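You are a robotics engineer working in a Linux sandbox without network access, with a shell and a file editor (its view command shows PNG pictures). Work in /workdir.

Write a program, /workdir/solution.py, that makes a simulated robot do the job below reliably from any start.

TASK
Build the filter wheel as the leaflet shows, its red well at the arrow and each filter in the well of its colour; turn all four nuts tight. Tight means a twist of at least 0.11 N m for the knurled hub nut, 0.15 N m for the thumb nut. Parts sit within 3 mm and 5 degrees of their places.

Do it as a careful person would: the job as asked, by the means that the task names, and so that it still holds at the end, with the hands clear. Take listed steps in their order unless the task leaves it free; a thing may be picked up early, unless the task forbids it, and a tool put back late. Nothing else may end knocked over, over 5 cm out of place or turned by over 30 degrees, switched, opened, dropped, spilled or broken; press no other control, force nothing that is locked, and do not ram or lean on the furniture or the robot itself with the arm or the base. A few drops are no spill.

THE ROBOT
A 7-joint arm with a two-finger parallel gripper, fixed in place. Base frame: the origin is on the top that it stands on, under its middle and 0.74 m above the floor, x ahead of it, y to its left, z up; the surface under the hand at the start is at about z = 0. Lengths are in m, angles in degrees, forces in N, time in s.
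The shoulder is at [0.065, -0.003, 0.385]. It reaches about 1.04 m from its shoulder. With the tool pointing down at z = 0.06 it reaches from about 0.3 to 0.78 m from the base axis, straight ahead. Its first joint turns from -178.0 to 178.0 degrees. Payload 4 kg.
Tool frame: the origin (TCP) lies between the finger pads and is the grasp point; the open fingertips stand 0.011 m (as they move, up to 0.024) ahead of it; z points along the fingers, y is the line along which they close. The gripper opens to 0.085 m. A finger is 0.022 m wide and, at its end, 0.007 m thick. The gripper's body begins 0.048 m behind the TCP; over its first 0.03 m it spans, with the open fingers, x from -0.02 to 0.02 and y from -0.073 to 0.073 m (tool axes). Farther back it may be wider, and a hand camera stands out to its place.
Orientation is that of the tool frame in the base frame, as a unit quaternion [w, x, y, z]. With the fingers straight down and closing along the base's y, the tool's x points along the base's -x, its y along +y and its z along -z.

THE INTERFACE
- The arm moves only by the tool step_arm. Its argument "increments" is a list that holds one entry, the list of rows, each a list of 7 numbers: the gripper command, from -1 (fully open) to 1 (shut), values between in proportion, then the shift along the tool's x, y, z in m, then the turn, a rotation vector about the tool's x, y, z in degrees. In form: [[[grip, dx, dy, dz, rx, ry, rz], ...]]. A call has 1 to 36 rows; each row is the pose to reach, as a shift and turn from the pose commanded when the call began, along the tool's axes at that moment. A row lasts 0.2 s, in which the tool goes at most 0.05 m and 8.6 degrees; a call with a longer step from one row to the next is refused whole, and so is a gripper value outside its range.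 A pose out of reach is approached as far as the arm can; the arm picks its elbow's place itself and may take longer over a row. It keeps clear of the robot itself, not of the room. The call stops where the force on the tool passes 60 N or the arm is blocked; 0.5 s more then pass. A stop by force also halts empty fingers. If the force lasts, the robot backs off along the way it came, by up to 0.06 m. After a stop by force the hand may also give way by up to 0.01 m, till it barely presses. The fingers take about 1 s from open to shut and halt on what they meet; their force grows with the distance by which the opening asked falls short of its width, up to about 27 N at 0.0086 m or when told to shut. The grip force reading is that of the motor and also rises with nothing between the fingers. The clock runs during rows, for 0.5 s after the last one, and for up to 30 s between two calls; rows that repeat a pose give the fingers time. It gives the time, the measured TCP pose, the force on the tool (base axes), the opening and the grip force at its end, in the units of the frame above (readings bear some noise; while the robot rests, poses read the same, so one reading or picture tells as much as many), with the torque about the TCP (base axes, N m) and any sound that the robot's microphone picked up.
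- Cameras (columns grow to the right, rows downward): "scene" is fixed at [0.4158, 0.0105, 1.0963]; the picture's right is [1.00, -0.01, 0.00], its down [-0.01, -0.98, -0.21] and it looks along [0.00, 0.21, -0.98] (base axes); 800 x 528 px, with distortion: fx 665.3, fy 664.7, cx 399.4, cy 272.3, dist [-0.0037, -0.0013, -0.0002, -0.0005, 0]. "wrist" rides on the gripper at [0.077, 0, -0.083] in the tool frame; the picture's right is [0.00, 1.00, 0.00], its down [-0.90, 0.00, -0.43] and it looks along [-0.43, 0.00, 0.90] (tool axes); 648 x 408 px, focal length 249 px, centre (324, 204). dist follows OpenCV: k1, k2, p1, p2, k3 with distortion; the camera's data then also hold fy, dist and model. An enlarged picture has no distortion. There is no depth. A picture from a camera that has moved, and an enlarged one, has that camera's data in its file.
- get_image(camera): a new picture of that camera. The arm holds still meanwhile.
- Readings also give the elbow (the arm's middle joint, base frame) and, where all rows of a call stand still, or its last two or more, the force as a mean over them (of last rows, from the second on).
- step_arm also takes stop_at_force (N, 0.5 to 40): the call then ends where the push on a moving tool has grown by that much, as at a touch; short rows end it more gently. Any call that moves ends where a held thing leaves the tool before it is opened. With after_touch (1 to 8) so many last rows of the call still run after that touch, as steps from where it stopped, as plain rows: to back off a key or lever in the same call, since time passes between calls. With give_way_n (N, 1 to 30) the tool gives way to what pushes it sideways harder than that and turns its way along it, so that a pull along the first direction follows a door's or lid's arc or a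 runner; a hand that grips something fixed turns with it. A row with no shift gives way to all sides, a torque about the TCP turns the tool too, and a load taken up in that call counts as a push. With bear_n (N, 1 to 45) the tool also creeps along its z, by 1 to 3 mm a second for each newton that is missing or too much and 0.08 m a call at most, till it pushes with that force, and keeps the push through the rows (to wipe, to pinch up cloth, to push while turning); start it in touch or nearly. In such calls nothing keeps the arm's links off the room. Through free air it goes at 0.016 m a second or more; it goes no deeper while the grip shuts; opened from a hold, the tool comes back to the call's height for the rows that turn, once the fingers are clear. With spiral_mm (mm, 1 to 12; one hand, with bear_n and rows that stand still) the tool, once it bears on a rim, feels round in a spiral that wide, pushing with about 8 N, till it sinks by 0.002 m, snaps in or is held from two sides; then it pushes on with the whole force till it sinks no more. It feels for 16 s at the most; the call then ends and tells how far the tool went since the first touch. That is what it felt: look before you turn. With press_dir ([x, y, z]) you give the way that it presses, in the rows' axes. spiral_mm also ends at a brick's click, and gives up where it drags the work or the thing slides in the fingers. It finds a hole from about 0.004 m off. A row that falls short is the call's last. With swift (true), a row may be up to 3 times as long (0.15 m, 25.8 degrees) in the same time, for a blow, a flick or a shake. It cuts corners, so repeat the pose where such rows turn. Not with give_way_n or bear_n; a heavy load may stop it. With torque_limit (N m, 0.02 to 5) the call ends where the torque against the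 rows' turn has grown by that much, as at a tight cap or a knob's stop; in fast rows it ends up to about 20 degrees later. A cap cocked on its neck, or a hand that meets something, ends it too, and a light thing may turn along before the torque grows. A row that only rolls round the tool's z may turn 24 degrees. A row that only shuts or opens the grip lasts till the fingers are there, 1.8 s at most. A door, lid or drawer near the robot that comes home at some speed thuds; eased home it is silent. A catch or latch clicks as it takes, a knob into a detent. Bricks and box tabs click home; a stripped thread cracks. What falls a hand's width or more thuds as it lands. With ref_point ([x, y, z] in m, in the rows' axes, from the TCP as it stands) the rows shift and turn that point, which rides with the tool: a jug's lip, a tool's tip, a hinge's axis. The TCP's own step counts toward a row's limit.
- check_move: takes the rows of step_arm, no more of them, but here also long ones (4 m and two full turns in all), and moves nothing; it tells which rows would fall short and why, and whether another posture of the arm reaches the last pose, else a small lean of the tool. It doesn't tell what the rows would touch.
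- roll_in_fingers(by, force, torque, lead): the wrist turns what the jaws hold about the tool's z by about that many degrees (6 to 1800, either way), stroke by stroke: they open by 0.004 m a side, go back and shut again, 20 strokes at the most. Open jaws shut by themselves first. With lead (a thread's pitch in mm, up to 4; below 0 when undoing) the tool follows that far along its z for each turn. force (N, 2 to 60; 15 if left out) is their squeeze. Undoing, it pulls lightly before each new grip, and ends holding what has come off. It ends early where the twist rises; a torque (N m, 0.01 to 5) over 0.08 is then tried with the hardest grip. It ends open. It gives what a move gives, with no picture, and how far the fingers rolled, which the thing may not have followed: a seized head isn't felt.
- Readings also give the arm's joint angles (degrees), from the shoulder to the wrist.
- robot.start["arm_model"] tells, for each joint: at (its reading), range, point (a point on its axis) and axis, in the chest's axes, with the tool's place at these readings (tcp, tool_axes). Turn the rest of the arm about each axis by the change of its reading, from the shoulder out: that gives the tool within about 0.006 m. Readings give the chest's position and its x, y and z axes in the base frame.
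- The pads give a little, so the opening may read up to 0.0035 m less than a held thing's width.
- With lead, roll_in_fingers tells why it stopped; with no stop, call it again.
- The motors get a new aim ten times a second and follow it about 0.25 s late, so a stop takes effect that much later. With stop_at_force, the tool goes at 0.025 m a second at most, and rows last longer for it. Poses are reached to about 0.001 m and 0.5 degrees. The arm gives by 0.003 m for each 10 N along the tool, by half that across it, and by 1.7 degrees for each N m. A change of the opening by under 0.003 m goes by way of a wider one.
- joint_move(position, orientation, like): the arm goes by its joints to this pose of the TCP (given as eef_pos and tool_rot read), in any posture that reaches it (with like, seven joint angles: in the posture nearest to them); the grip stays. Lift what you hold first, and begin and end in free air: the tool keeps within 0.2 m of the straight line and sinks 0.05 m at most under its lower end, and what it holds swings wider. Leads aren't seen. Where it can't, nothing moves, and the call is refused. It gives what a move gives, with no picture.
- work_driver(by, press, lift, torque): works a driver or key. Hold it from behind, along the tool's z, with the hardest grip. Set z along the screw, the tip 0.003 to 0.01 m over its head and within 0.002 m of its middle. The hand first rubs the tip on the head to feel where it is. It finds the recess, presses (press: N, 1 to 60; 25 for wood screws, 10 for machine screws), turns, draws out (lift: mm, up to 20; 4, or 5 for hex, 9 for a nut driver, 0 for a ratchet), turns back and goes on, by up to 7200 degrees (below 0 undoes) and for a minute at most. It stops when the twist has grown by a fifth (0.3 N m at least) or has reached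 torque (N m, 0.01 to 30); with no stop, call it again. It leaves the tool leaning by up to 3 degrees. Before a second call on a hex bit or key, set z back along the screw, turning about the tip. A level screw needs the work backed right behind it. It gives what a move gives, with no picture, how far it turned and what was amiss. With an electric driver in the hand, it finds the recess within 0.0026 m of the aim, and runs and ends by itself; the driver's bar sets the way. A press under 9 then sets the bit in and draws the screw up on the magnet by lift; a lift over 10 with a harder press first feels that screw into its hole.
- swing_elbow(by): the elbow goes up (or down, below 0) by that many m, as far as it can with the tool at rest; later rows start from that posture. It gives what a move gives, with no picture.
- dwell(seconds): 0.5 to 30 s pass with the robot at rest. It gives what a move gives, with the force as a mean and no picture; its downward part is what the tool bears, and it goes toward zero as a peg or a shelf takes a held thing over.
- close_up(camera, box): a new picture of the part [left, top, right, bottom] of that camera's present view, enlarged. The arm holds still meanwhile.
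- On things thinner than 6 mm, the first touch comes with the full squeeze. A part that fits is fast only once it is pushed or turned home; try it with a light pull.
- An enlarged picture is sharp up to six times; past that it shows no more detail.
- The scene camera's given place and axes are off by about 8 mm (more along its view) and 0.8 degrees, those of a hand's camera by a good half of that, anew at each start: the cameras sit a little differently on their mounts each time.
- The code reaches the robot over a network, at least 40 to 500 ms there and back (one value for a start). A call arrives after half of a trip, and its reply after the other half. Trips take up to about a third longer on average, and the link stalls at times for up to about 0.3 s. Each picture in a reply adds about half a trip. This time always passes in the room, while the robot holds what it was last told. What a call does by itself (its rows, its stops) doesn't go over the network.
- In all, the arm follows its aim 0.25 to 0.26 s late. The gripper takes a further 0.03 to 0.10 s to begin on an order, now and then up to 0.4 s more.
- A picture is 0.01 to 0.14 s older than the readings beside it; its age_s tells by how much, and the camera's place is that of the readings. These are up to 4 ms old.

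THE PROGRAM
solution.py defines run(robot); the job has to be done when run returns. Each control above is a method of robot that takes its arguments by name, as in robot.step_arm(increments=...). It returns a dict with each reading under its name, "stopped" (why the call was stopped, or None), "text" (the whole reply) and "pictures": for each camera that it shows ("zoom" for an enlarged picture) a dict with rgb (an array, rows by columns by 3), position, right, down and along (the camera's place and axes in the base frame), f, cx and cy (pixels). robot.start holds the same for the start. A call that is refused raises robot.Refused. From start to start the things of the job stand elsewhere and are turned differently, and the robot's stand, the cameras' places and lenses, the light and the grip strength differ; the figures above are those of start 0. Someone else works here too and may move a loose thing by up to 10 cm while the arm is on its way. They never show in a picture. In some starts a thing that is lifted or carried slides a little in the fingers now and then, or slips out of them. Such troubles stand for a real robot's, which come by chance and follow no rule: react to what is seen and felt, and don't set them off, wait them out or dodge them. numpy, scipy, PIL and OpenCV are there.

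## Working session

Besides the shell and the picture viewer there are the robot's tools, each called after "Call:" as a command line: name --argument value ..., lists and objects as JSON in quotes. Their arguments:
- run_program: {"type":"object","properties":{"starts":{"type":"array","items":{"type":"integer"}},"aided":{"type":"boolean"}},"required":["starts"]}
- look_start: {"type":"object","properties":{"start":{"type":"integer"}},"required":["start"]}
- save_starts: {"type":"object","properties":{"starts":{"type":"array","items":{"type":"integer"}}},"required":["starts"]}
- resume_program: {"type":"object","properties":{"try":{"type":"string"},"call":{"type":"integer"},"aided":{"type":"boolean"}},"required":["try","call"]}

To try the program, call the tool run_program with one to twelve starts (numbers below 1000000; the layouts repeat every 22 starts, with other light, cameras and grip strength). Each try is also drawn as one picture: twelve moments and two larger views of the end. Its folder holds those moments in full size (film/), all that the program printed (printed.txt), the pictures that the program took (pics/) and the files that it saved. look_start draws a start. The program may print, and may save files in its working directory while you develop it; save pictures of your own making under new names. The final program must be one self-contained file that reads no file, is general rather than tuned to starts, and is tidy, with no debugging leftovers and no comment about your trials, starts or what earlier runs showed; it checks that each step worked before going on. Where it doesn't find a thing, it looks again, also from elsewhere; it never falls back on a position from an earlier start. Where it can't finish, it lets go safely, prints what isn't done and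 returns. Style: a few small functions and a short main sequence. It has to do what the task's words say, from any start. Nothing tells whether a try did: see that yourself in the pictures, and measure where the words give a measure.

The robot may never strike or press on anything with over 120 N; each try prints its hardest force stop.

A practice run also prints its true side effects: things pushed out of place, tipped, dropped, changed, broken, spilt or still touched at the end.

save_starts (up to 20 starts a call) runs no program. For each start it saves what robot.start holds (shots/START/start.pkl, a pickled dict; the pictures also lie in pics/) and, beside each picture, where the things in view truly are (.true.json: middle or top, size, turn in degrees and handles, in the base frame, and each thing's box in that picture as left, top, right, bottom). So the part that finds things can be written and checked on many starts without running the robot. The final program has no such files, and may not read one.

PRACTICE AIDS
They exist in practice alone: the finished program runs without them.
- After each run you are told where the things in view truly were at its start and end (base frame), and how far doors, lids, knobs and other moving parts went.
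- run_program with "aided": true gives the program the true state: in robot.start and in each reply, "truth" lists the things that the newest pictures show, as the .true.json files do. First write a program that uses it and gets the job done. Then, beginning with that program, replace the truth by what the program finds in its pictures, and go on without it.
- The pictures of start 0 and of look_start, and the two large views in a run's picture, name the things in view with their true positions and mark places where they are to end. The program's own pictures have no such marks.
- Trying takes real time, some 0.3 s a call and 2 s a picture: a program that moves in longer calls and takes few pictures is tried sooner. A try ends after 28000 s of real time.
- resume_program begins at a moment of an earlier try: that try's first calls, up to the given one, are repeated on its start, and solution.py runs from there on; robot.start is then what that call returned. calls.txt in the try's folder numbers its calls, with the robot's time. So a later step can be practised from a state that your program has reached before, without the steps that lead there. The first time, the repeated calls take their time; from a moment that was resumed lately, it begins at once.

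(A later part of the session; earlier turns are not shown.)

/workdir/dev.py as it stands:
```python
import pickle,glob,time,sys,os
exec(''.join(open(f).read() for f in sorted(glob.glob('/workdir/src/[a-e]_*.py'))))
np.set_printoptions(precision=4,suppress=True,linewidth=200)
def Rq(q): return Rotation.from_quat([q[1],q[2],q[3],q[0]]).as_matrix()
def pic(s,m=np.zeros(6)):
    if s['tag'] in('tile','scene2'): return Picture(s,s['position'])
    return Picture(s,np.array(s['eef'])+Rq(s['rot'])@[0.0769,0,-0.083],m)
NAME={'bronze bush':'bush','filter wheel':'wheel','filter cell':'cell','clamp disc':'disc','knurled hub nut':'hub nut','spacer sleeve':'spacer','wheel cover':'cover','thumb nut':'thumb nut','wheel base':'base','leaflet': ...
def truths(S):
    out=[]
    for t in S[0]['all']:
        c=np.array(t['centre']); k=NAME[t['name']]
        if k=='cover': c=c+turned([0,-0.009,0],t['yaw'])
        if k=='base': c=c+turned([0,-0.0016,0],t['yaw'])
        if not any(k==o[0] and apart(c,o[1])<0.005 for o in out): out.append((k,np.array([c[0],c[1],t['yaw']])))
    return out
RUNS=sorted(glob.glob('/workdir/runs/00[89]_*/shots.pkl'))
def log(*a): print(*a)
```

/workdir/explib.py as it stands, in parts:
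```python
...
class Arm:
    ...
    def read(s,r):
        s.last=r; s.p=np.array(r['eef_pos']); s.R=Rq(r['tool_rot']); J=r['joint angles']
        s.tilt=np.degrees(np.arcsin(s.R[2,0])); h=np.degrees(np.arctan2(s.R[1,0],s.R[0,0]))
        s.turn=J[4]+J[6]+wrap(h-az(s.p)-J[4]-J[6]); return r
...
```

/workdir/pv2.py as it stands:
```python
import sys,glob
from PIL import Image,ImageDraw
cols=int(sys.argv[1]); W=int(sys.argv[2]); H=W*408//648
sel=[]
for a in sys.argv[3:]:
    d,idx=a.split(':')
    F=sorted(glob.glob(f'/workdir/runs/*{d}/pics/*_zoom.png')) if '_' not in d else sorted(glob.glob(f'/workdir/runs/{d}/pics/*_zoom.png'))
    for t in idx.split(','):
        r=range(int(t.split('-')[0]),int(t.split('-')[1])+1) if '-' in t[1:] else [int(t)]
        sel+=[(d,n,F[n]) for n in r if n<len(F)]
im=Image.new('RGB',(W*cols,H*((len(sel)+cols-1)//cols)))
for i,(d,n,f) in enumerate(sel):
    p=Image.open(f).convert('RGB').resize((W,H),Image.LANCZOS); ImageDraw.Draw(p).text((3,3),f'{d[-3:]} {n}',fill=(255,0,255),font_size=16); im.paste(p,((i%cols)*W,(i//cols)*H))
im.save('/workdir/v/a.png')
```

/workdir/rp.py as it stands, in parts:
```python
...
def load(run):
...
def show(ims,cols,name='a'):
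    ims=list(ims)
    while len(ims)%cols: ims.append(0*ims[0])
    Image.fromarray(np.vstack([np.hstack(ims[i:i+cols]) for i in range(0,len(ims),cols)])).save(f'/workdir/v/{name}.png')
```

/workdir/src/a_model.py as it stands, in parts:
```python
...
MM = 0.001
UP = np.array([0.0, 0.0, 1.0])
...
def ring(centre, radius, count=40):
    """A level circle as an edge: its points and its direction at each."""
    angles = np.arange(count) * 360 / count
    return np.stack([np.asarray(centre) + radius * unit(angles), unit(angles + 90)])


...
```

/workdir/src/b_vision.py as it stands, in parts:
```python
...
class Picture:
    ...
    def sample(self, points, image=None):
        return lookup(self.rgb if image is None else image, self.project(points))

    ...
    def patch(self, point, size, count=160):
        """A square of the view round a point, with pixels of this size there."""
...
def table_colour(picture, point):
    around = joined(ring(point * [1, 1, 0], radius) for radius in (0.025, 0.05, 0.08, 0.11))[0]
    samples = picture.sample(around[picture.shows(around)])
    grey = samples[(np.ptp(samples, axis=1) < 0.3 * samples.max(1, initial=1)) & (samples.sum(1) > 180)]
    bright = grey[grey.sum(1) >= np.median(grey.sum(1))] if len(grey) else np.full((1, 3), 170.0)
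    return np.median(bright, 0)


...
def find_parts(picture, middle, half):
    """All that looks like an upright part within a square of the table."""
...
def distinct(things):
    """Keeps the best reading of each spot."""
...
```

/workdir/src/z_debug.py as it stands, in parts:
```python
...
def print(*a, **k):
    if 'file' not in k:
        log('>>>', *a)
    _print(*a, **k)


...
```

View /workdir/v/a.png

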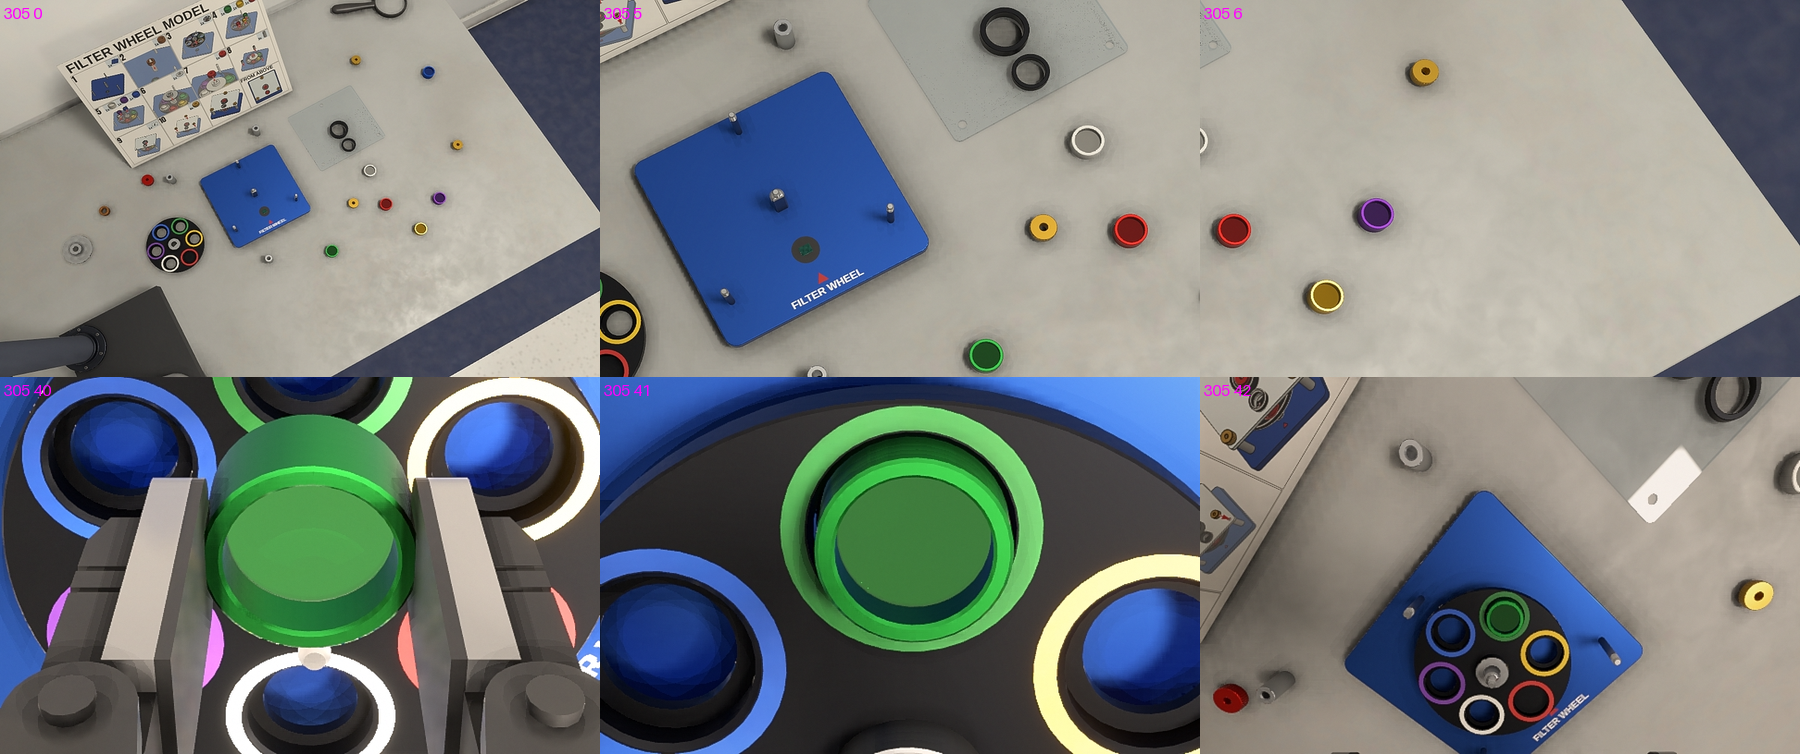

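```bash
cd /workdir && cat > u9.py <<'EOF'
exec(open('rp.py').read())
log=lambda *a:None
P=load('025_start305')
ims=[]
for i in (6,51,58,61,62,69):
    p=P(i)
    th=distinct(find_parts(p,np.array([0.67,0.07,0]),0.06))
    for t in th:
        if t.kind=='cell':
            tb=table_colour(p,t.foot)
            print(i,t.kind,t.colour,t.pose,round(t.score,2),tb,[np.median(p.sample(ring(t.foot+UP*z*MM,r*MM)[0]),0).round() for r,z in ((12.5,15),(5,12),(8,12))])
    ims.append(np.uint8(p.patch(np.array([0.672,0.069,0.01]),0.2*MM,300).rgb))
show(ims,6)
EOF
python3 u9.py; python3 pv2.py 3 600 025_start302:90-94; cp v/a.png v/b.png; python3 u9.py >/dev/null
```

```text
6 cell white [0.692 0.07  0.   ] 0.72 [188.5137 183.6836 171.9072] [array([255., 254., 175.], dtype=float32), array([142., 105.,  20.], dtype=float32), array([142., 105.,  20.], dtype=float32)]
51 cell white [0.692 0.07  0.   ] 0.73 [188.5    183.9004 171.9004] [array([255., 254., 175.], dtype=float32), array([142., 105.,  21.], dtype=float32), array([142., 105.,  21.], dtype=float32)]
62 cell white [0.671 0.068 0.   ] 0.77 [181.9854 171.2109 158.6816] [array([253., 239., 168.], dtype=float32), array([138.,  98.,  18.], dtype=float32), array([138.,  98.,  18.], dtype=float32)]
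```

View /workdir/v/a.png

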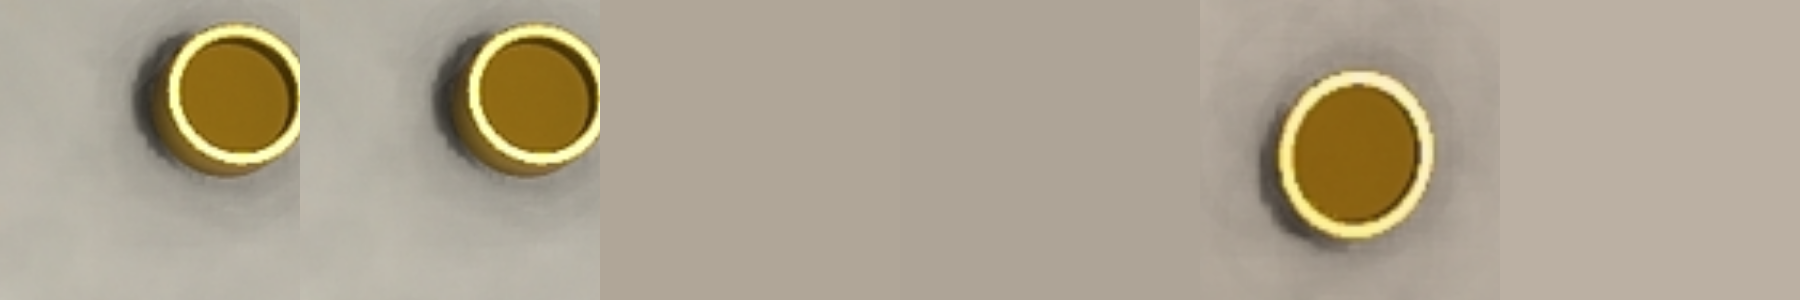

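View /workdir/v/b.png

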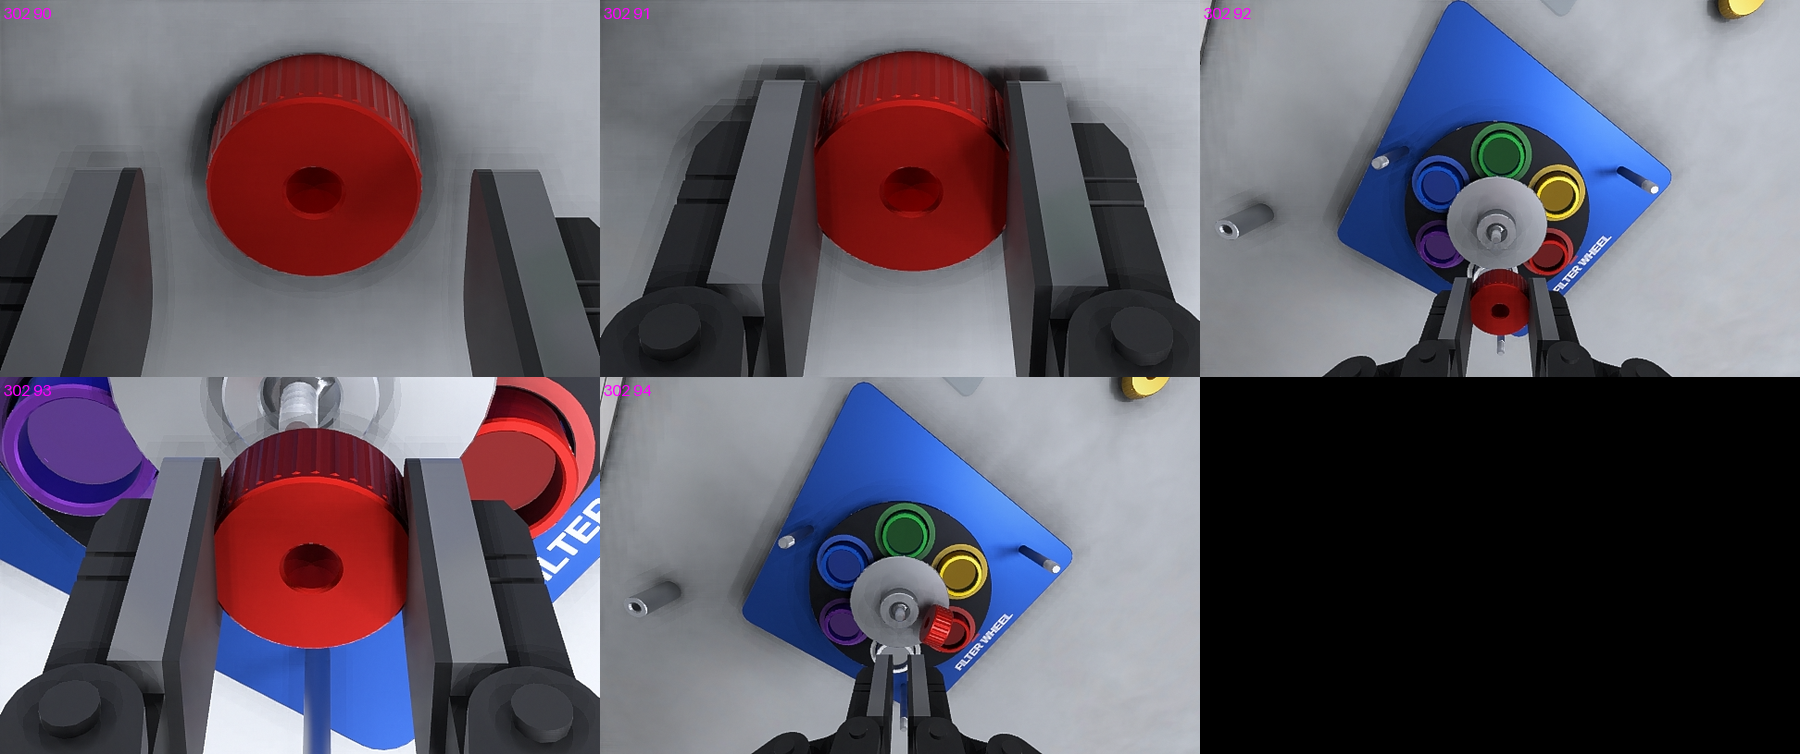

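```bash
cd /workdir && ls runs/025_start302; sed -n 272,282p runs/025_start302/calls.txt | cut -c1-400; cat runs/02[1-5]_*/log.txt | grep "  over" | python3 -c "
import sys,re,numpy as np
E=np.array([[float(x) for x in re.findall(r'\[([^\]]*)\]',l)[1].split()] for l in sys.stdin])
print(len(E),E.mean(0),E.std(0),np.percentile(np.linalg.norm(E,axis=1),[50,75,90,95,99,100]))"; grep -h -B2 -A1 "  roll" runs/025_*/log.txt | grep -A3 "over" | cut -c1-150 | head -120
```

```text
calls.txt
film
film.png
log.txt
pics
printed.txt
solution.py
272 451.2 s step_arm
273 451.2 s close_up
274 452.3 s step_arm
275 452.4 s close_up
276 453.5 s step_arm
277 456.1 s step_arm
278 479.5 s roll_in_fingers
279 480.6 s step_arm
280 482.0 s step_arm
281 483.6 s step_arm
282 483.6 s close_up
380 [-0.06057105 -0.09268158] [0.77164484 0.76444001] [0.8042122  1.21903249 1.7135466  1.98998259 2.76820763 4.33040414]
[442/143]   over [-0.05   0.873] -0.0952
[443/143]   touch True -0.1029 [0.7, 0.9, 0.9]
[444/143]   roll 920.0 None [0.45  0.383 0.09 ] -199.9736 None
[445/143]   roll 900.0 None [0.451 0.383 0.088] -199.9369 None
--
[467/149]   over [1.134 0.632] -0.1258
[469/149]   touch True -0.2016 [-0.4, -0.6, 0.9]
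[470/149]   roll 940.0 None [0.372 0.252 0.089] -219.7339 None
[471/149]   roll 900.0 None [0.372 0.252 0.086] -220.0373 None
--
[509/158]   over [-0.792 -1.215] 0.0288
[510/158]   touch True -0.0004 [-0.6, -1.2, -0.1]
[511/158]   roll 920.0 None [0.523 0.248 0.09 ] -200.5011 None
[512/158]   roll 900.0 None [0.522 0.248 0.088] -200.4468 None
--
[291/108]   over [-1.391  0.779] -0.0509
[292/108]   touch True 0.2001 [-0.6, -1.5, -1.3]
[293/108]   roll 950.0 None [0.419 0.006 0.091] -230.5626 None
[294/108]   roll 890.0 None [0.42  0.006 0.089] -220.8429 None
--
[452/163]   over [ 0.163 -0.838] 0.0717
[453/163]   touch True -0.0997 [0.2, 1.8, -1.5]
[454/163]   roll 940.0 None [0.471 0.065 0.091] -220.4348 None
[455/163]   roll 900.0 None [0.471 0.065 0.089] -220.7779 None
--
[478/169]   over [-0.227  0.227] 0.141
[479/169]   touch True -0.1032 [1.7, 2.6, -0.9]
[480/169]   roll 960.0 None [0.327 0.012 0.09 ] -239.3795 None
[481/169]   roll 810.0 None [0.327 0.012 0.087] -329.6498 None
--
[523/178]   over [-0.328 -0.358] 0.0553
[524/178]   touch True -0.1019 [-0.4, -0.7, 0.2]
[525/178]   roll 940.0 None [ 0.441 -0.085  0.089] -220.7138 None
[526/178]   roll 900.0 None [ 0.441 -0.085  0.087] -221.2392 None
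--
[276/93]   over [ 0.534 -2.043] 0.2926
[277/93]   touch True 0.304 [-2.8, 0.4, -0.9]
[278/93]   roll 210.0 the grip shut on nothing [0.463 0.289 0.098] -29.3888 None
[278/93] >>> Stopped at the hub nut: the nut did not run down and come tight. Not done: hub nut, spacer, spacer, spacer, cover, thumb nut, thumb nut, 
--
[338/118]   over [-0.652 -0.163] -0.1221
[339/118]   touch True 0.3037 [-0.6, -0.9, 0.6]
[340/118]   roll 940.0 None [0.386 0.211 0.091] -220.8353 None
[341/118]   roll 900.0 None [0.386 0.212 0.088] -220.5939 None
--
[480/160]   over [-0.869  0.312] -0.2485
[481/160]   touch True -0.0009 [0.2, -0.5, -0.6]
[482/160]   roll 930.0 None [0.463 0.196 0.089] -210.9464 None
[483/160]   roll 900.0 None [0.463 0.196 0.087] -211.0984 None
--
[505/166]   over [ 0.212 -1.543] 0.3668
[506/166]   touch True 0.1018 [0.3, 1.9, 0.7]
[507/166]   roll 940.0 None [0.347 0.295 0.089] -220.0308 None
[508/166]   roll 900.0 None [0.347 0.295 0.086] -219.8468 None
--
[530/172]   over [-0.074  0.575] -0.0661
[531/172]   touch True 0.1982 [-0.1, 0.2, -3.0]
[532/172]   roll 950.0 None [0.318 0.148 0.092] -230.3398 None
[533/172]   roll 900.0 None [0.318 0.148 0.088] -230.3482 None
--
[427/142]   over [-0.56  -0.018] -0.1712
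[428/142]   touch True -0.3001 [1.3, -0.4, -0.6]
[429/142]   roll 940.0 None [0.483 0.05  0.089] -219.8759 None
[430/142]   roll 900.0 None [0.483 0.05  0.086] -219.5609 None
--
[452/148]   over [ 0.018 -0.451] 0.0746
[454/148]   touch True 0.1008 [0.2, 0.4, 0.8]
[455/148]   roll 960.0 None [0.338 0.    0.09 ] -239.9848 None
[456/148]   roll 900.0 None [0.339 0.    0.088] -239.8459 None
--
[478/154]   over [-0.482  0.976] 0.0777
[480/154]   touch True -0.2002 [-0.1, -0.4, 0.2]
[481/154]   roll 940.0 None [ 0.451 -0.1    0.089] -220.332 None
[482/154]   roll 900.0 None [ 0.45  -0.1    0.087] -220.858 None
--
[256/90]   over [-0.528  0.27 ] -0.0179
[257/90]   touch True 0.3018 [0.7, -0.9, -0.4]
[258/90]   roll 930.0 None [0.45 0.29 0.09] -209.9321 None
[259/90]   roll 900.0 None [0.45  0.29  0.088] -210.0855 None
--
[394/130]   over [0.025 0.062] -0.2015
[395/130]   touch True 0.2019 [-0.1, 0.3, 0.2]
[396/130]   roll 920.0 None [0.45  0.366 0.091] -200.3903 None
[397/130]   roll 900.0 None [0.45  0.367 0.09 ] -200.3063 None
--
[434/139]   over [-0.517  0.528] -0.2869
[435/139]   touch True -0.5977 [1.2, -0.3, 0.0]
[436/139]   roll 940.0 None [0.371 0.235 0.089] -220.2449 None
[437/139]   roll 900.0 None [0.371 0.235 0.087] -220.43 None
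--
[474/148]   over [-0.355  0.211] -0.0409
[475/148]   touch True -0.2023 [0.6, -0.8, -0.7]
[476/148]   roll 920.0 None [0.521 0.232 0.089] -200.0569 None
[477/148]   roll 900.0 None [0.521 0.232 0.088] -200.4109 None
--
[286/99]   over [0.064 0.288] 0.1671
[288/99]   touch True 0.1984 [0.1, -0.8, -0.2]
[289/99]   roll 930.0 None [0.45  0.24  0.091] -210.7269 None
[290/99]   roll 900.0 None [0.45  0.24  0.089] -210.9366 None
--
[418/137]   over [ 0.038 -0.394] 0.108
[419/137]   touch True 0.2003 [0.5, 0.8, -0.1]
[420/137]   roll 920.0 None [0.45  0.318 0.091] -200.5095 None
[421/137]   roll 900.0 None [0.45  0.319 0.09 ] -200.7242 None
--
[443/143]   over [0.275 0.363] 0.095
[444/143]   touch True -0.0999 [-0.2, 0.9, 0.6]
[445/143]   roll 940.0 None [0.375 0.185 0.09 ] -220.1275 None
[446/143]   roll 900.0 None [0.374 0.185 0.087] -220.1594 None
--
[483/152]   over [ 0.225 -0.45 ] -0.2275
[484/152]   touch True 0.0019 [-0.3, 0.4, 0.7]
[485/152]   roll 920.0 None [0.525 0.185 0.09 ] -200.23 None
[486/152]   roll 900.0 None [0.524 0.185 0.088] -201.0809 None
--
[240/86]   over [ 0.225 -0.191] -0.1531
[241/86]   touch True 0.2984 [0.6, -0.3, 0.3]
[242/86]   roll 940.0 None [0.351 0.29  0.09 ] -220.6477 None
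[243/86]   roll 900.0 None [0.35  0.29  0.087] -221.1869 None
--
```

```bash
cd /workdir && cat > solution.py <<'EOF'
def run(robot):
    print(robot.start['text'][:900])
    robot.close_up(camera='wrist', box=[200, 200, 448, 356])
    for k in range(5):
        r = robot.roll_in_fingers(by=60, torque=0.154, lead=1.0)
        print(k, r['text'][:700])
        print([(t['name'], t['centre'], t.get('tilt')) for t in r.get('truth') or [] if 'hub' in t['name'] or 'base' in t['name']])
        r = robot.close_up(camera='wrist', box=[200, 200, 448, 356])
        print([(t['name'], t['centre'], t.get('tilt')) for t in r.get('truth') or [] if 'hub' in t['name'] or 'base' in t['name']])
EOF
```

```text
(no output)
```

Call:
resume_program --try "025_start302" --call 277 --aided true

```text
start 302: the program ran to its end; ended at 497 s after 11 calls; force stops 0; side effects: none; picture: runs/026_start302/film.png
truly, at the start (base frame, m): wheel base middle [0.465, 0.297, 0.035], turned 1.0 degrees; bronze bush middle [0.479, 0.089, 0.006], turned -35.0 degrees; filter wheel middle [0.22, 0.347, 0.009], turned 121.0 degrees; filter cell middle [0.798, 0.346, 0.008], turned 94.0 degrees; filter cell middle [0.504, 0.453, 0.008], turned -46.0 degrees; filter cell middle [0.447, 0.147, 0.008], turned -54.0 degrees; filter cell middle [0.784, 0.242, 0.008], turned -15.0 degrees; filter cell middle [0.676, 0.199, 0.008], turned 171.0 degrees; filter cell middle [0.597, 0.157, 0.008], turned 34.0 degrees; clamp disc middle [0.026, 0.326, 0.007], turned 134.0 degrees; spacer sleeve middle [0.102, 0.379, 0.019], turned 33.0 degrees; spacer sleeve middle [0.112, 0.48, 0.019], turned -30.0 degrees; spacer sleeve middle [0.345, 0.448, 0.019], turned 151.0 degrees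; wheel cover middle [0.675, 0.411, 0.009], turned 0.0 degrees; knurled hub nut middle [0.391, 0.147, 0.006], turned 91.0 degrees; thumb nut middle [0.656, 0.255, 0.007], turned 90.0 degrees
truly, at the end (base frame, m): wheel base middle [0.465, 0.297, 0.035], turned 1.0 degrees; filter wheel middle [0.465, 0.295, 0.037], turned 2.0 degrees; filter cell middle [0.466, 0.252, 0.039], turned 130.0 degrees; filter cell middle [0.503, 0.275, 0.039], turned -120.0 degrees; filter cell middle [0.502, 0.319, 0.039], turned -44.0 degrees; filter cell middle [0.463, 0.34, 0.039], turned 59.0 degrees; filter cell middle [0.426, 0.316, 0.039], turned 124.0 degrees; filter cell middle [0.428, 0.272, 0.039], turned 50.0 degrees; clamp disc middle [0.465, 0.295, 0.053], turned 73.0 degrees; spacer sleeve middle [0.102, 0.379, 0.019], turned 33.0 degrees; spacer sleeve middle [0.112, 0.48, 0.019], turned -30.0 degrees; spacer sleeve middle [0.345, 0.448, 0.019], turned 151.0 degrees; wheel cover middle [0.675, 0.411, 0.009], turned 0.0 degrees; knurled hub nut middle [0.465, 0.295, 0.071], turned 164.0 degrees; thumb nut middle [0.656, 0.255, 0.007], turned 90.0 degrees; thumb nut middle [0.678, 0.084, 0.007], turned -12.0 degrees
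0.295, 0.072], 0)]
1 t: 462.9
eef_pos: [0.4653, 0.2952, 0.0899]
tool_rot: [0.002, 0.744, -0.668, -0.001]
contact_force: [-0.5, 0.5, -0.3]
mean force: [0.18, -0.03, -0.29]
ft_torque: [0.02, -0.05, -0.03]
width: 0.0373
grip_force: 0.0
joint angles: [57.9, 54.5, 36.5, 95.9, -43.4, 45.0, -84.5]
elbow: [0.2487, 0.2892, 0.6242]
chest position: [-0.0, -0.0001, 0.3847]
chest axes: [[1.0, 0.0, 0.0], [0.0, 1.0, 0.0], [0.0, 0.0, 1.0]]
fingers rolled: 60.0
strokes: 1
[('wheel base', [0.465, 0.297, 0.035], 0), ('knurled hub nut', [0.465, 0.295, 0.072], 0)]
[('wheel base', [0.465, 0.297, 0.035], 0), ('knurled hub nut', [0.465, 0.295, 0.072], 0)]
2 t: 469.9
eef_pos: [0.4648, 0.2951, 0.0898]
tool_rot: [-0.002, -0.311, 0.95, 0.001]
contact_force: [-0.2, -0.7, 0.3]
mean force: [-0.09, -0.06, -0.12]
ft_torque: [-0.01, -0.03, 0.03]
width: 0.036
grip_force: 0.2
joint angles: [62.2, 57.2, 44.6, 96.4, -51.4, 49.3, -138.5]
elbow: [0.2333, 0.3119, 0.6102]
chest position: [-0.0, -0.0001, 0.3847]
chest axes: [[1.0, 0.0, 0.0], [0.0, 1.0, 0.0], [0.0, 0.0, 1.0]]
fingers rolled: 60.0
strokes: 1
[('wheel base', [0.465, 0.297, 0.035], 0), ('knurled hub nut', [0.465, 0.295, 0.071], 0)]
[('wheel base', [0.465, 0.297, 0.035], 0), ('knurled hub nut', [0.465, 0.295, 0.071], 0)]
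3 t: 483.0
eef_pos: [0.4639, 0.2946, 0.09]
tool_rot: [0.001, -0.32, 0.947, 0.001]
contact_force: [0.3, 0.7, 0.0]
mean force: [-0.18, -0.26, -0.09]
ft_torque: [-0.01, -0.01, -0.02]
width: 0.0365
grip_force: 0.0
joint angles: [61.1, 56.2, 42.2, 96.8, -49.5, 47.5, -138.5]
elbow: [0.2357, 0.3039, 0.6146]
chest position: [-0.0, -0.0001, 0.3847]
chest axes: [[1.0, 0.0, 0.0], [0.0, 1.0, 0.0], [0.0, 0.0, 1.0]]
fingers rolled: 60.0
strokes: 2
[('wheel base', [0.465, 0.297, 0.035], 0), ('knurled hub nut', [0.465, 0.295, 0.071], 0)]
[('wheel base', [0.465, 0.297, 0.035], 0), ('knurled hub nut', [0.465, 0.295, 0.071], 0)]
4 t: 496.7
eef_pos: [0.4644, 0.2949, 0.0901]
tool_rot: [-0.003, -0.328, 0.945, 0.001]
contact_force: [-0.8, 0.0, -0.1]
mean force: [0.12, 0.07, 0.22]
ft_torque: [-0.02, -0.03, -0.02]
width: 0.0383
grip_force: 0.0
joint angles: [60.5, 56.0, 41.4, 96.3, -48.2, 47.5, -138.7]
elbow: [0.2378, 0.3028, 0.6173]
chest position: [-0.0, -0.0001, 0.3847]
chest axes: [[1.0, 0.0, 0.0], [0.0, 1.0, 0.0], [0.0, 0.0, 1.0]]
fingers rolled: 60.0
strokes: 2
[('wheel base', [0.465, 0.297, 0.035], 0), ('knurled hub nut', [0.465, 0.295, 0.071], 0)]
[('wheel base', [0.465, 0.297, 0.035], 0), ('knurled hub nut', [0.465, 0.295, 0.071], 0)]
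```

```bash
cd /workdir && head -45 runs/026_start302/printed.txt | cut -c1-250; cat > solution.py <<'EOF'
def run(robot):
    r = robot.roll_in_fingers(by=1800, torque=0.154, lead=1.0)
    print(r['text'][:900])
    r = robot.close_up(camera='wrist', box=[200, 200, 448, 356])
    print([(t['name'], t['centre'], t.get('tilt')) for t in r.get('truth') or [] if 'hub' in t['name'] or 'base' in t['name']])
EOF
```

```text
t: 450.2
eef_pos: [0.4653, 0.2955, 0.0909]
tool_rot: [0.001, 0.951, 0.309, 0.0]
contact_force: [-2.2, -1.4, 1.4]
ft_torque: [0.03, 0.01, -0.04]
width: 0.0243
grip_force: 42.6
joint angles: [48.4, 50.7, 19.9, 95.8, -25.1, 38.0, 20.8]
elbow: [0.2815, 0.2415, 0.6495]
joints allow a turn about the tool's z of: [230.0, -220.0]
chest position: [-0.0, -0.0001, 0.3847]
chest axes: [[1.0, 0.0, 0.0], [0.0, 1.0, 0.0], [0.0, 0.0, 1.0]]
0 t: 456.4
eef_pos: [0.4657, 0.2954, 0.0905]
tool_rot: [0.002, 0.978, -0.208, -0.001]
contact_force: [-0.4, 0.1, -0.3]
mean force: [0.13, -0.18, 0.03]
ft_torque: [0.0, -0.02, 0.0]
width: 0.0361
grip_force: 0.0
joint angles: [53.2, 52.3, 28.2, 95.6, -34.4, 41.2, -31.8]
elbow: [0.262, 0.265, 0.6393]
chest position: [-0.0, -0.0001, 0.3847]
chest axes: [[1.0, 0.0, 0.0], [0.0, 1.0, 0.0], [0.0, 0.0, 1.0]]
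fingers rolled: 60.0
strokes: 1
[('wheel base', [0.465, 0.297, 0.035], 0), ('knurled hub nut', [0.465, 0.295, 0.072], 0)]
[('wheel base', [0.465, 0.297, 0.035], 0), ('knurled hub nut', [0.465, 0.295, 0.072], 0)]
1 t: 462.9
eef_pos: [0.4653, 0.2952, 0.0899]
tool_rot: [0.002, 0.744, -0.668, -0.001]
contact_force: [-0.5, 0.5, -0.3]
mean force: [0.18, -0.03, -0.29]
ft_torque: [0.02, -0.05, -0.03]
width: 0.0373
grip_force: 0.0
joint angles: [57.9, 54.5, 36.5, 95.9, -43.4, 45.0, -84.5]
elbow: [0.2487, 0.2892, 0.6242]
chest position: [-0.0, -0.0001, 0.3847]
chest axes: [[1.0, 0.0, 0.0], [0.0, 1.0, 0.0], [0.0, 0.0, 1.0]]
fingers rolled: 60.0
strokes: 1
[('wheel base', [0.465, 0.297, 0.035], 0), ('knurled hub nut', [0.465, 0.295, 0.072], 0)]
[('wheel base', [0.465, 0.297, 0.035], 0), ('knurled hub nut', [0.465, 0.295, 0.072], 0)]
2 t: 469.9
```

Call:
resume_program --try "025_start302" --call 277 --aided true

```text
start 302: the program ran to its end; ended at 514 s after 2 calls; force stops 0; side effects: none; picture: runs/027_start302/film.png
truly, at the start (base frame, m): wheel base middle [0.465, 0.297, 0.035], turned 1.0 degrees; bronze bush middle [0.479, 0.089, 0.006], turned -35.0 degrees; filter wheel middle [0.22, 0.347, 0.009], turned 121.0 degrees; filter cell middle [0.798, 0.346, 0.008], turned 94.0 degrees; filter cell middle [0.504, 0.453, 0.008], turned -46.0 degrees; filter cell middle [0.447, 0.147, 0.008], turned -54.0 degrees; filter cell middle [0.784, 0.242, 0.008], turned -15.0 degrees; filter cell middle [0.676, 0.199, 0.008], turned 171.0 degrees; filter cell middle [0.597, 0.157, 0.008], turned 34.0 degrees; clamp disc middle [0.026, 0.326, 0.007], turned 134.0 degrees; spacer sleeve middle [0.102, 0.379, 0.019], turned 33.0 degrees; spacer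 sleeve middle [0.112, 0.48, 0.019], turned -30.0 degrees; spacer sleeve middle [0.345, 0.448, 0.019], turned 151.0 degrees; wheel cover middle [0.675, 0.411, 0.009], turned 0.0 degrees; knurled hub nut middle [0.391, 0.147, 0.006], turned 91.0 degrees; thumb nut middle [0.656, 0.255, 0.007], turned 90.0 degrees
truly, at the end (base frame, m): wheel base middle [0.465, 0.297, 0.035], turned 1.0 degrees; filter wheel middle [0.465, 0.295, 0.037], turned 2.0 degrees; filter cell middle [0.466, 0.252, 0.039], turned 130.0 degrees; filter cell middle [0.503, 0.275, 0.039], turned -120.0 degrees; filter cell middle [0.502, 0.319, 0.039], turned -44.0 degrees; filter cell middle [0.463, 0.34, 0.039], turned 59.0 degrees; filter cell middle [0.426, 0.316, 0.039], turned 124.0 degrees; filter cell middle [0.428, 0.272, 0.039], turned 50.0 degrees; clamp disc middle [0.465, 0.295, 0.053], turned 73.0 degrees; spacer sleeve middle [0.102, 0.379, 0.019], turned 33.0 degrees; spacer sleeve middle [0.112, 0.48, 0.019], turned -30.0 degrees; spacer sleeve middle [0.345, 0.448, 0.019], turned 151.0 degrees; wheel cover middle [0.675, 0.411, 0.009], turned 0.0 degrees; knurled hub nut middle [0.465, 0.295, 0.069], turned -106.0 degrees; thumb nut middle [0.656, 0.255, 0.007], turned 90.0 degrees; thumb nut middle [0.678, 0.084, 0.007], turned -12.0 degrees
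t: 513.5
eef_pos: [0.4643, 0.2949, 0.0878]
tool_rot: [0.003, -0.052, 0.999, 0.005]
contact_force: [-0.6, 1.0, 0.4]
mean force: [-0.03, -0.03, -0.52]
ft_torque: [0.02, 0.02, 0.01]
width: 0.036
grip_force: 0.1
joint angles: [62.8, 57.4, 45.3, 97.3, -53.3, 48.7, -167.1]
elbow: [0.2302, 0.3148, 0.6078]
chest position: [-0.0, -0.0001, 0.3847]
chest axes: [[1.0, 0.0, 0.0], [0.0, 1.0, 0.0], [0.0, 0.0, 1.0]]
fingers rolled: 930.0
strokes: 6
[('wheel base', [0.465, 0.297, 0.035], 0), ('knurled hub nut', [0.465, 0.295, 0.069], 0)]
```

```bash
cd /workdir && cat runs/01[5-9]_*/log.txt runs/02[0-5]_*/log.txt | grep "  roll" | sed -E 's/.*roll [0-9.-]+ //; s/\[.*//; s/[0-9.]+/N/g' | sort | uniq -c; python3 - <<'EOF'
import glob,re,numpy as np
rows=[]
for f in sorted(glob.glob('/workdir/runs/02[1-5]_*/log.txt')):
    L=open(f).read().split('\n')
    for i,l in enumerate(L):
        if '  over' in l:
            e=np.array([float(x) for x in re.findall(r'\[([^\]]*)\]',l)[1].split()])
            nxt=[x for x in L[i+1:i+14] if 'DONE' in x or '>>>' in x or '  over' in x][:1]
            t=[x for x in L[i+1:i+8] if 'touch' in x or 'spiral' in x]
            rows.append((np.linalg.norm(e),f[14:-8],l[:40],[x[x.index(']')+1:][:45] for x in t[:3]],[x[x.index(']')+1:][:30] for x in nxt]))
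rows.sort(key=lambda r:-r[0])
for r in rows[:30]: print(round(r[0],1),*r[1:])
print(sum('spiral' in ''.join(r[3]) for r in rows),len(rows))
for r in rows:
    if 'spiral' in ''.join(r[3]): print(round(r[0],1),*r[1:])
EOF
```

```text
    249 None 
      2 the grip shut on nothing 
    119 the twist at the wrist rose to the torque asked for 
4.3 025_start310 [103/37]   over [-3.636  2.352] 0.3258 ['   touch True 5.8003 [0.2, 0.3, 0.8]', '   spiral stopped in row 3: it sank and bears', '   touch False -1.4942 [-1.3, 0.8, 2.3]'] [' DONE green cell 209.1 real 46']
3.2 021_start223 [131/44]   over [-0.117 -3.225] -0.1172 ['   touch False -0.3992 [0.8, 0.0, 2.2]'] [' DONE green cell 302.5 real 72']
3.0 025_start310 [166/58]   over [-2.589 -1.454] 0.0985 ['   touch False -0.602 [0.8, -0.9, 2.5]'] [' DONE white cell 319.1 real 76']
2.8 021_start222 [224/79]   over [-1.825  2.11 ] 0.0359 ['   touch True 2.1041 [0.0, -1.2, 0.7]'] [' DONE purple cell 429.5 real 1']
2.8 025_start310 [450/139]   over [-2.464  1.249] -0.1041 ['   touch True -0.0002 [0.7, 0.2, -0.7]'] [' DONE thumb nut 1613.7 real 29']
2.4 021_start222 [183/65]   over [ 1.867 -1.55 ] 0.1131 ['   touch False -0.0984 [-0.2, 0.8, 1.0]'] [' DONE red cell 365.3 real 924 ']
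2.4 023_start236 [181/61]   over [-1.612  1.804] 0.0602 ['   touch True 0.0 [1.1, 1.2, -1.8]'] [' DONE wheel 451.9 real 1079 cp']
2.4 024_start242 [47/20]   over [-2.285  0.744] 0.1959 ['   touch True -0.0928 [0.2, -1.4, -0.3]'] [' DONE spacer 156.5 real 197 cp']
2.4 021_start230 [200/67]   over [2.351 0.431] 0.0089 ['   touch False 0.0019 [0.4, -0.2, 0.7]'] [' DONE red cell 381.7 real 971 ']
2.4 021_start226 [98/37]   over [ 1.67  -1.691] -0.1158 ['   touch False 0.2005 [-1.3, -0.3, 1.1]'] [' >>> green cell: not in its pl']
2.4 025_start311 [145/55]   over [ 2.238 -0.774] -0.1416 ['   touch False -0.0011 [0.2, -0.1, 0.1]'] [' DONE white cell 290.2 real 70']
2.3 021_start225 [280/83]   over [-1.304 -1.849] -0.0999 ['   touch False 0.0998 [0.0, 0.4, 0.3]'] [' DONE white cell 515.3 real 12']
2.2 021_start222 [475/149]   over [0.496 2.116] -0.1241 ['   touch True 51.2028 [-0.5, 0.2, -0.1]', '   spiral stopped in row 3: it sank and bears', '   touch True -0.0972 [-0.1, 0.2, 1.4]'] [' DONE spacer 1038.8 real 1996 ']
2.1 021_start224 [204/75]   over [-1.386 -1.631] 0.0908 ['   touch False 1.0031 [0.6, 0.0, 2.3]'] [' DONE white cell 462.2 real 10']
2.1 025_start302 [276/93]   over [ 0.534 -2.043] 0.2926 ['   touch True 0.304 [-2.8, 0.4, -0.9]'] [' >>> Stopped at the hub nut: t']
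2.1 021_start223 [181/60]   over [-1.186  1.704] 0.0298 ['   touch True 5.1009 [-0.6, -0.2, 1.6]', '   spiral None', '   touch False -0.6943 [2.8, -0.3, 6.3]'] [' DONE red cell 403.6 real 901 ']
2.0 021_start227 [172/63]   over [ 0.261 -2.029] 0.0596 ['   touch False -0.3034 [0.4, -0.6, 1.3]'] [' DONE white cell 366.8 real 83']
2.0 025_start310 [124/44]   over [-0.135 -2.032] 0.0249 ['   touch True 2.3008 [0.4, 1.5, 1.0]'] [' DONE yellow cell 243.4 real 5']
2.0 025_start303 [416/142]   over [-0.116  1.996] 0.1767 ['   touch True 0.0993 [0.3, 0.9, 0.7]'] [' DONE spacer 1044.7 real 2177 ']
2.0 021_start230 [244/81]   over [0.828 1.809] -0.0514 ['   touch False -0.0986 [-1.6, -0.2, 0.7]'] [' DONE purple cell 447.1 real 1']
2.0 025_start300 [212/74]   over [-0.907 -1.755] -0.102 ['   touch False -0.5962 [-3.1, 1.6, 2.8]'] [' DONE purple cell 358.9 real 8']
2.0 025_start310 [313/102]   over [-1.717  0.956] 0.2717 ['   touch True 0.0995 [-0.1, 0.4, -0.2]'] [' DONE spacer 764.6 real 1579 c']
2.0 021_start230 [222/74]   over [ 1.416 -1.348] 0.0482 ['   touch False -0.9007 [-0.3, 1.1, 4.5]'] [' DONE white cell 415.9 real 10']
2.0 021_start224 [99/41]   over [-1.86  -0.595] 0.1824 ['   touch True 28.1 [0.7, -0.1, -1.7]', '   spiral stopped in row 3: it sank and bears', '   touch True 0.0 [-0.6, 0.0, -0.6]'] [' DONE wheel 267.2 real 665 cpu']
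1.9 021_start222 [626/189]   over [ 1.941 -0.098] -0.0703 ['   touch True -0.1035 [1.0, -0.5, -2.6]'] [' DONE thumb nut 1896.4 real 38']
1.9 025_start308 [164/62]   over [0.425 1.865] -0.0999 ['   touch False -0.2 [-0.6, -0.5, 1.9]'] [' DONE purple cell 314.6 real 7']
1.9 023_start236 [242/78]   over [1.769 0.649] 0.0188 ['   touch False 0.399 [0.3, -0.5, 0.9]'] [' DONE red cell 551.4 real 1222']
1.9 025_start306 [209/74]   over [1.484 1.126] -0.095 ['   touch False -0.1001 [-0.2, 0.5, 1.3]'] [' DONE blue cell 374.7 real 878']
1.9 021_start222 [162/58]   over [0.75 1.7 ] -0.4483 ['   touch True 4.7012 [-0.7, 0.1, 0.6]', '   spiral stopped in row 3: it sank and bears', '   touch False -1.9996 [0.3, 0.2, 1.4]'] [' DONE yellow cell 331.2 real 8']
1.8 021_start225 [722/204]   over [-1.272 -1.325] -0.0328 ['   touch True -0.0 [0.3, -1.3, -0.9]'] [' DONE thumb nut 1963.1 real 40']
38 380
4.3 025_start310 [103/37]   over [-3.636  2.352] 0.3258 ['   touch True 5.8003 [0.2, 0.3, 0.8]', '   spiral stopped in row 3: it sank and bears', '   touch False -1.4942 [-1.3, 0.8, 2.3]'] [' DONE green cell 209.1 real 46']
2.2 021_start222 [475/149]   over [0.496 2.116] -0.1241 ['   touch True 51.2028 [-0.5, 0.2, -0.1]', '   spiral stopped in row 3: it sank and bears', '   touch True -0.0972 [-0.1, 0.2, 1.4]'] [' DONE spacer 1038.8 real 1996 ']
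2.1 021_start223 [181/60]   over [-1.186  1.704] 0.0298 ['   touch True 5.1009 [-0.6, -0.2, 1.6]', '   spiral None', '   touch False -0.6943 [2.8, -0.3, 6.3]'] [' DONE red cell 403.6 real 901 ']
2.0 021_start224 [99/41]   over [-1.86  -0.595] 0.1824 ['   touch True 28.1 [0.7, -0.1, -1.7]', '   spiral stopped in row 3: it sank and bears', '   touch True 0.0 [-0.6, 0.0, -0.6]'] [' DONE wheel 267.2 real 665 cpu']
1.9 021_start222 [162/58]   over [0.75 1.7 ] -0.4483 ['   touch True 4.7012 [-0.7, 0.1, 0.6]', '   spiral stopped in row 3: it sank and bears', '   touch False -1.9996 [0.3, 0.2, 1.4]'] [' DONE yellow cell 331.2 real 8']
1.7 025_start308 [288/99]   over [-1.229  1.241] 0.2476 ['   touch True 41.0 [-0.1, -1.4, 0.1]', '   spiral stopped in row 3: it sank and bears', '   touch True 0.0024 [-1.4, 0.4, -0.3]'] [' DONE spacer 739.0 real 1523 c']
1.7 021_start224 [346/115]   over [1.666 0.36 ] 0.1449 ['   touch True 40.9017 [0.1, 1.2, 1.2]', '   spiral None', '   touch True -0.2031 [-0.5, -0.5, 1.4]'] [' DONE spacer 952.5 real 1747 c']
1.7 021_start224 [414/136]   over [0.937 1.42 ] 0.0754 ['   touch True 14.902 [-0.1, 0.6, -1.8]', '   spiral None', '   touch False -1.5976 [1.6, -6.3, 10.7]'] [' DONE cover 1091.8 real 1994 c']
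1.7 021_start220 [369/126]   over [-1.574 -0.644] -0.1476 ['   touch False -4.5013 [-2.3, -0.6, 0.9]', '   touch True 3.899 [0.0, -0.2, 0.7]', '   spiral stopped in row 3: it sank and bears'] ['   over [-0.098  0.131] 0.3989']
1.6 021_start224 [451/146]   over [-1.421 -0.795] -0.052 ['   touch True 2.5001 [-0.2, 0.4, -0.7]', '   spiral None', '   touch True -1.0999 [1.0, 1.4, -0.2]'] [' DONE thumb nut 1383.4 real 25']
1.6 021_start227 [455/139]   over [ 1.624 -0.089] 0.1305 ['   touch True 50.7994 [0.1, -0.1, -0.3]', '   spiral stopped in row 3: it sank and bears', '   touch True 0.0048 [0.4, -0.2, 0.6]'] [' DONE spacer 1104.1 real 1963 ']
1.5 025_start303 [311/110]   over [-0.318  1.486] 0.0412 ['   touch True 12.1995 [0.3, -0.1, 0.1]', '   spiral stopped in row 3: it sank and bears', '   touch True -0.1974 [0.0, -1.1, 0.8]'] [' DONE disc 610.3 real 1564 cpu']
1.4 025_start306 [320/106]   over [-0.754  1.234] 0.0749 ['   touch True 49.999 [0.3, 0.0, 0.6]', '   spiral stopped in row 3: it sank and bears', '   touch True -0.2017 [0.0, 0.2, 1.1]'] [' DONE spacer 777.5 real 1602 c']
1.4 024_start241 [391/123]   over [-1.207 -0.787] 0.0419 ['   touch True 4.0976 [-0.5, -0.1, 0.2]', '   spiral stopped in row 3: it sank and bears', '   touch False -6.2023 [0.2, -0.2, 0.9]'] ['   over [ 0.271 -0.027] 0.0162']
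1.4 021_start223 [153/51]   over [ 0.266 -1.334] -0.135 ['   touch True 4.2014 [0.6, -0.2, 1.3]', '   spiral stopped in row 3: it sank and bears', '   touch False -1.8956 [-0.3, 1.0, 0.7]'] [' DONE yellow cell 351.2 real 8']
1.3 021_start222 [386/129]   over [-1.273  0.42 ] 0.0719 ['   touch True 48.6979 [3.0, -0.9, -0.5]', '   spiral stopped in row 3: it sank and bears', '   touch True -0.802 [-1.0, -0.2, -0.4]'] [' DONE spacer 886.0 real 1766 c']
1.3 025_start310 [78/30]   over [-0.289 -1.285] -0.2356 ['   touch True 28.2958 [0.1, 0.2, -1.0]', '   spiral stopped in row 3: it sank and bears', '   touch True 0.4965 [-0.6, -0.3, -1.7]'] [' DONE wheel 162.2 real 371 cpu']
1.3 021_start222 [54/23]   over [ 0.132 -1.265] 0.1992 ['   touch True 39.8984 [-0.5, -0.2, 0.9]', '   spiral stopped in row 3: it sank and bears', '   touch True -0.3179 [0.1, 0.1, 0.1]'] [' DONE bush 138.8 real 375 cpu ']
1.1 025_start304 [359/120]   over [-1.044  0.424] -0.1195 ['   touch True 50.5008 [-0.1, -0.6, 1.2]', '   spiral stopped in row 3: it sank and bears', '   touch True 0.0005 [-0.8, 0.2, 1.7]'] [' DONE spacer 836.5 real 1768 c']
1.1 025_start301 [405/148]   over [-0.889  0.672] 0.0579 ['   touch True 50.4976 [-0.2, 0.4, 0.1]', '   spiral stopped in row 3: it sank and bears', '   touch True 0.1028 [-1.1, -0.1, -0.7]'] [' DONE spacer 1157.2 real 2219 ']
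1.0 025_start304 [295/104]   over [-0.792 -0.655] -0.0671 ['   touch True 2.5013 [-0.1, 0.5, 0.2]', '   spiral None', '   touch True -0.8043 [2.3, -0.1, 0.0]'] [' DONE hub nut 728.7 real 1589 ']
0.9 025_start300 [324/108]   over [0.558 0.743] -0.0137 ['   touch True 3.9005 [-0.2, -0.3, 0.2]', '   spiral stopped in row 3: it sank and bears', '   touch True 1.3009 [0.1, 0.0, 0.0]'] [' DONE hub nut 760.3 real 1660 ']
0.9 021_start220 [404/136]   over [-0.26  -0.878] -0.1971 ['   touch True 2.9995 [0.6, 0.6, -0.3]', '   spiral None', '   touch False -8.3007 [-1.3, 1.8, 8.6]'] [' >>> Stopped at the hub nut: t']
0.9 025_start308 [493/152]   over [0.816 0.393] 0.1789 ['   touch True 2.5001 [-0.3, -0.2, -0.4]', '   spiral stopped in row 3: it sank and bears', '   touch True -0.6994 [-0.5, -0.7, 0.3]'] [' DONE thumb nut 1782.1 real 33']
0.8 023_start238 [189/62]   over [-0.819 -0.008] 0.0315 ['   touch True 27.899 [-0.7, 0.0, -0.4]', '   spiral stopped in row 3: it sank and bears', '   touch True -0.0892 [-0.7, 0.6, -2.3]'] [' DONE wheel 435.1 real 1027 cp']
0.7 025_start306 [348/115]   over [ 0.515 -0.525] -0.1242 ['   touch True 50.5003 [-0.3, -0.5, -0.2]', '   spiral stopped in row 3: it sank and bears', '   touch True -0.1006 [0.2, -0.9, -1.3]'] [' DONE spacer 823.8 real 1695 c']
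0.7 021_start220 [342/118]   over [-0.448  0.575] 0.1332 ['   touch True 3.4976 [0.0, -0.3, 0.4]', '   spiral stopped in row 3: it sank and bears', '   touch False -8.0982 [-0.6, 0.7, 1.7]'] [' >>> hub nut: it does not go i']
0.7 025_start304 [75/30]   over [ 0.69  -0.169] 0.0913 ['   touch True 28.9003 [-1.0, 0.2, -1.2]', '   spiral stopped in row 3: it sank and bears', '   touch True 0.5013 [0.2, 0.8, -2.3]'] [' DONE wheel 146.8 real 333 cpu']
0.7 021_start220 [264/96]   over [-0.345 -0.554] -0.1294 ['   touch True 3.5014 [0.6, 0.2, 0.1]', '   spiral stopped in row 3: it sank and bears', '   touch False -7.0985 [-0.3, -0.3, 0.1]'] ['   over [ 0.412 -1.004] -0.140']
0.6 025_start309 [497/155]   over [ 0.426 -0.457] 0.0093 ['   touch True 2.0991 [0.9, 0.2, -0.4]', '   spiral stopped in row 3: it sank and bears', '   touch True -0.9967 [-1.1, 0.1, 1.0]'] [' DONE thumb nut 1757.1 real 31']
0.4 025_start300 [299/100]   over [ 0.247 -0.329] 0.1002 ['   touch True 9.3955 [-0.2, -0.6, -0.3]', '   spiral None', '   touch True 0.2971 [2.0, -0.7, 0.9]'] [' DONE disc 510.8 real 1243 cpu']
0.4 024_start242 [96/34]   over [ 0.329 -0.178] -0.0034 ['   touch True 39.8007 [0.3, 1.7, -0.1]', '   spiral stopped in row 3: it sank and bears', '   touch True -1.114 [0.3, -0.6, -0.4]'] [' DONE spacer 273.2 real 364 cp']
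0.4 021_start227 [303/102]   over [0.26 0.26] 0.1232 ['   touch True 2.4988 [0.0, -0.2, 0.8]', '   spiral stopped in row 3: it sank and bears', '   touch True -0.2123 [0.4, -0.2, 0.0]'] [' DONE hub nut 800.0 real 1543 ']
0.3 021_start220 [334/116]   over [0.034 0.345] 0.1309 ['   touch False -4.1 [0.3, 0.6, 0.0]', '   touch True 3.4976 [0.0, -0.3, 0.4]', '   spiral stopped in row 3: it sank and bears'] ['   over [-0.448  0.575] 0.1332']
0.3 025_start309 [264/94]   over [-0.299 -0.142] 0.095 ['   touch True 1.9992 [0.1, -0.9, -0.1]', '   spiral stopped in row 3: it sank and bears', '   touch True -0.2905 [0.2, 0.1, -0.1]'] [' DONE hub nut 707.5 real 1530 ']
0.3 021_start222 [513/158]   over [-0.194 -0.192] 0.0519 ['   touch True 50.0996 [0.6, 0.2, 0.8]', '   spiral stopped in row 3: it sank and bears', '   touch True -0.3033 [-0.7, 0.1, -0.6]'] [' DONE spacer 1112.4 real 2086 ']
0.2 021_start220 [377/128]   over [-0.098  0.131] 0.3989 ['   touch True 3.899 [0.0, -0.2, 0.7]', '   spiral stopped in row 3: it sank and bears', '   touch False -5.0954 [0.0, -0.2, 0.4]'] [' >>> hub nut: it does not go i']
0.2 023_start237 [474/154]   over [ 0.106 -0.116] -0.0543 ['   touch True 2.4004 [-0.2, -0.3, -0.9]', '   spiral stopped in row 3: it sank and bears', '   touch True -0.7038 [0.0, -0.3, 0.1]'] [' DONE hub nut 1214.9 real 2115']
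```

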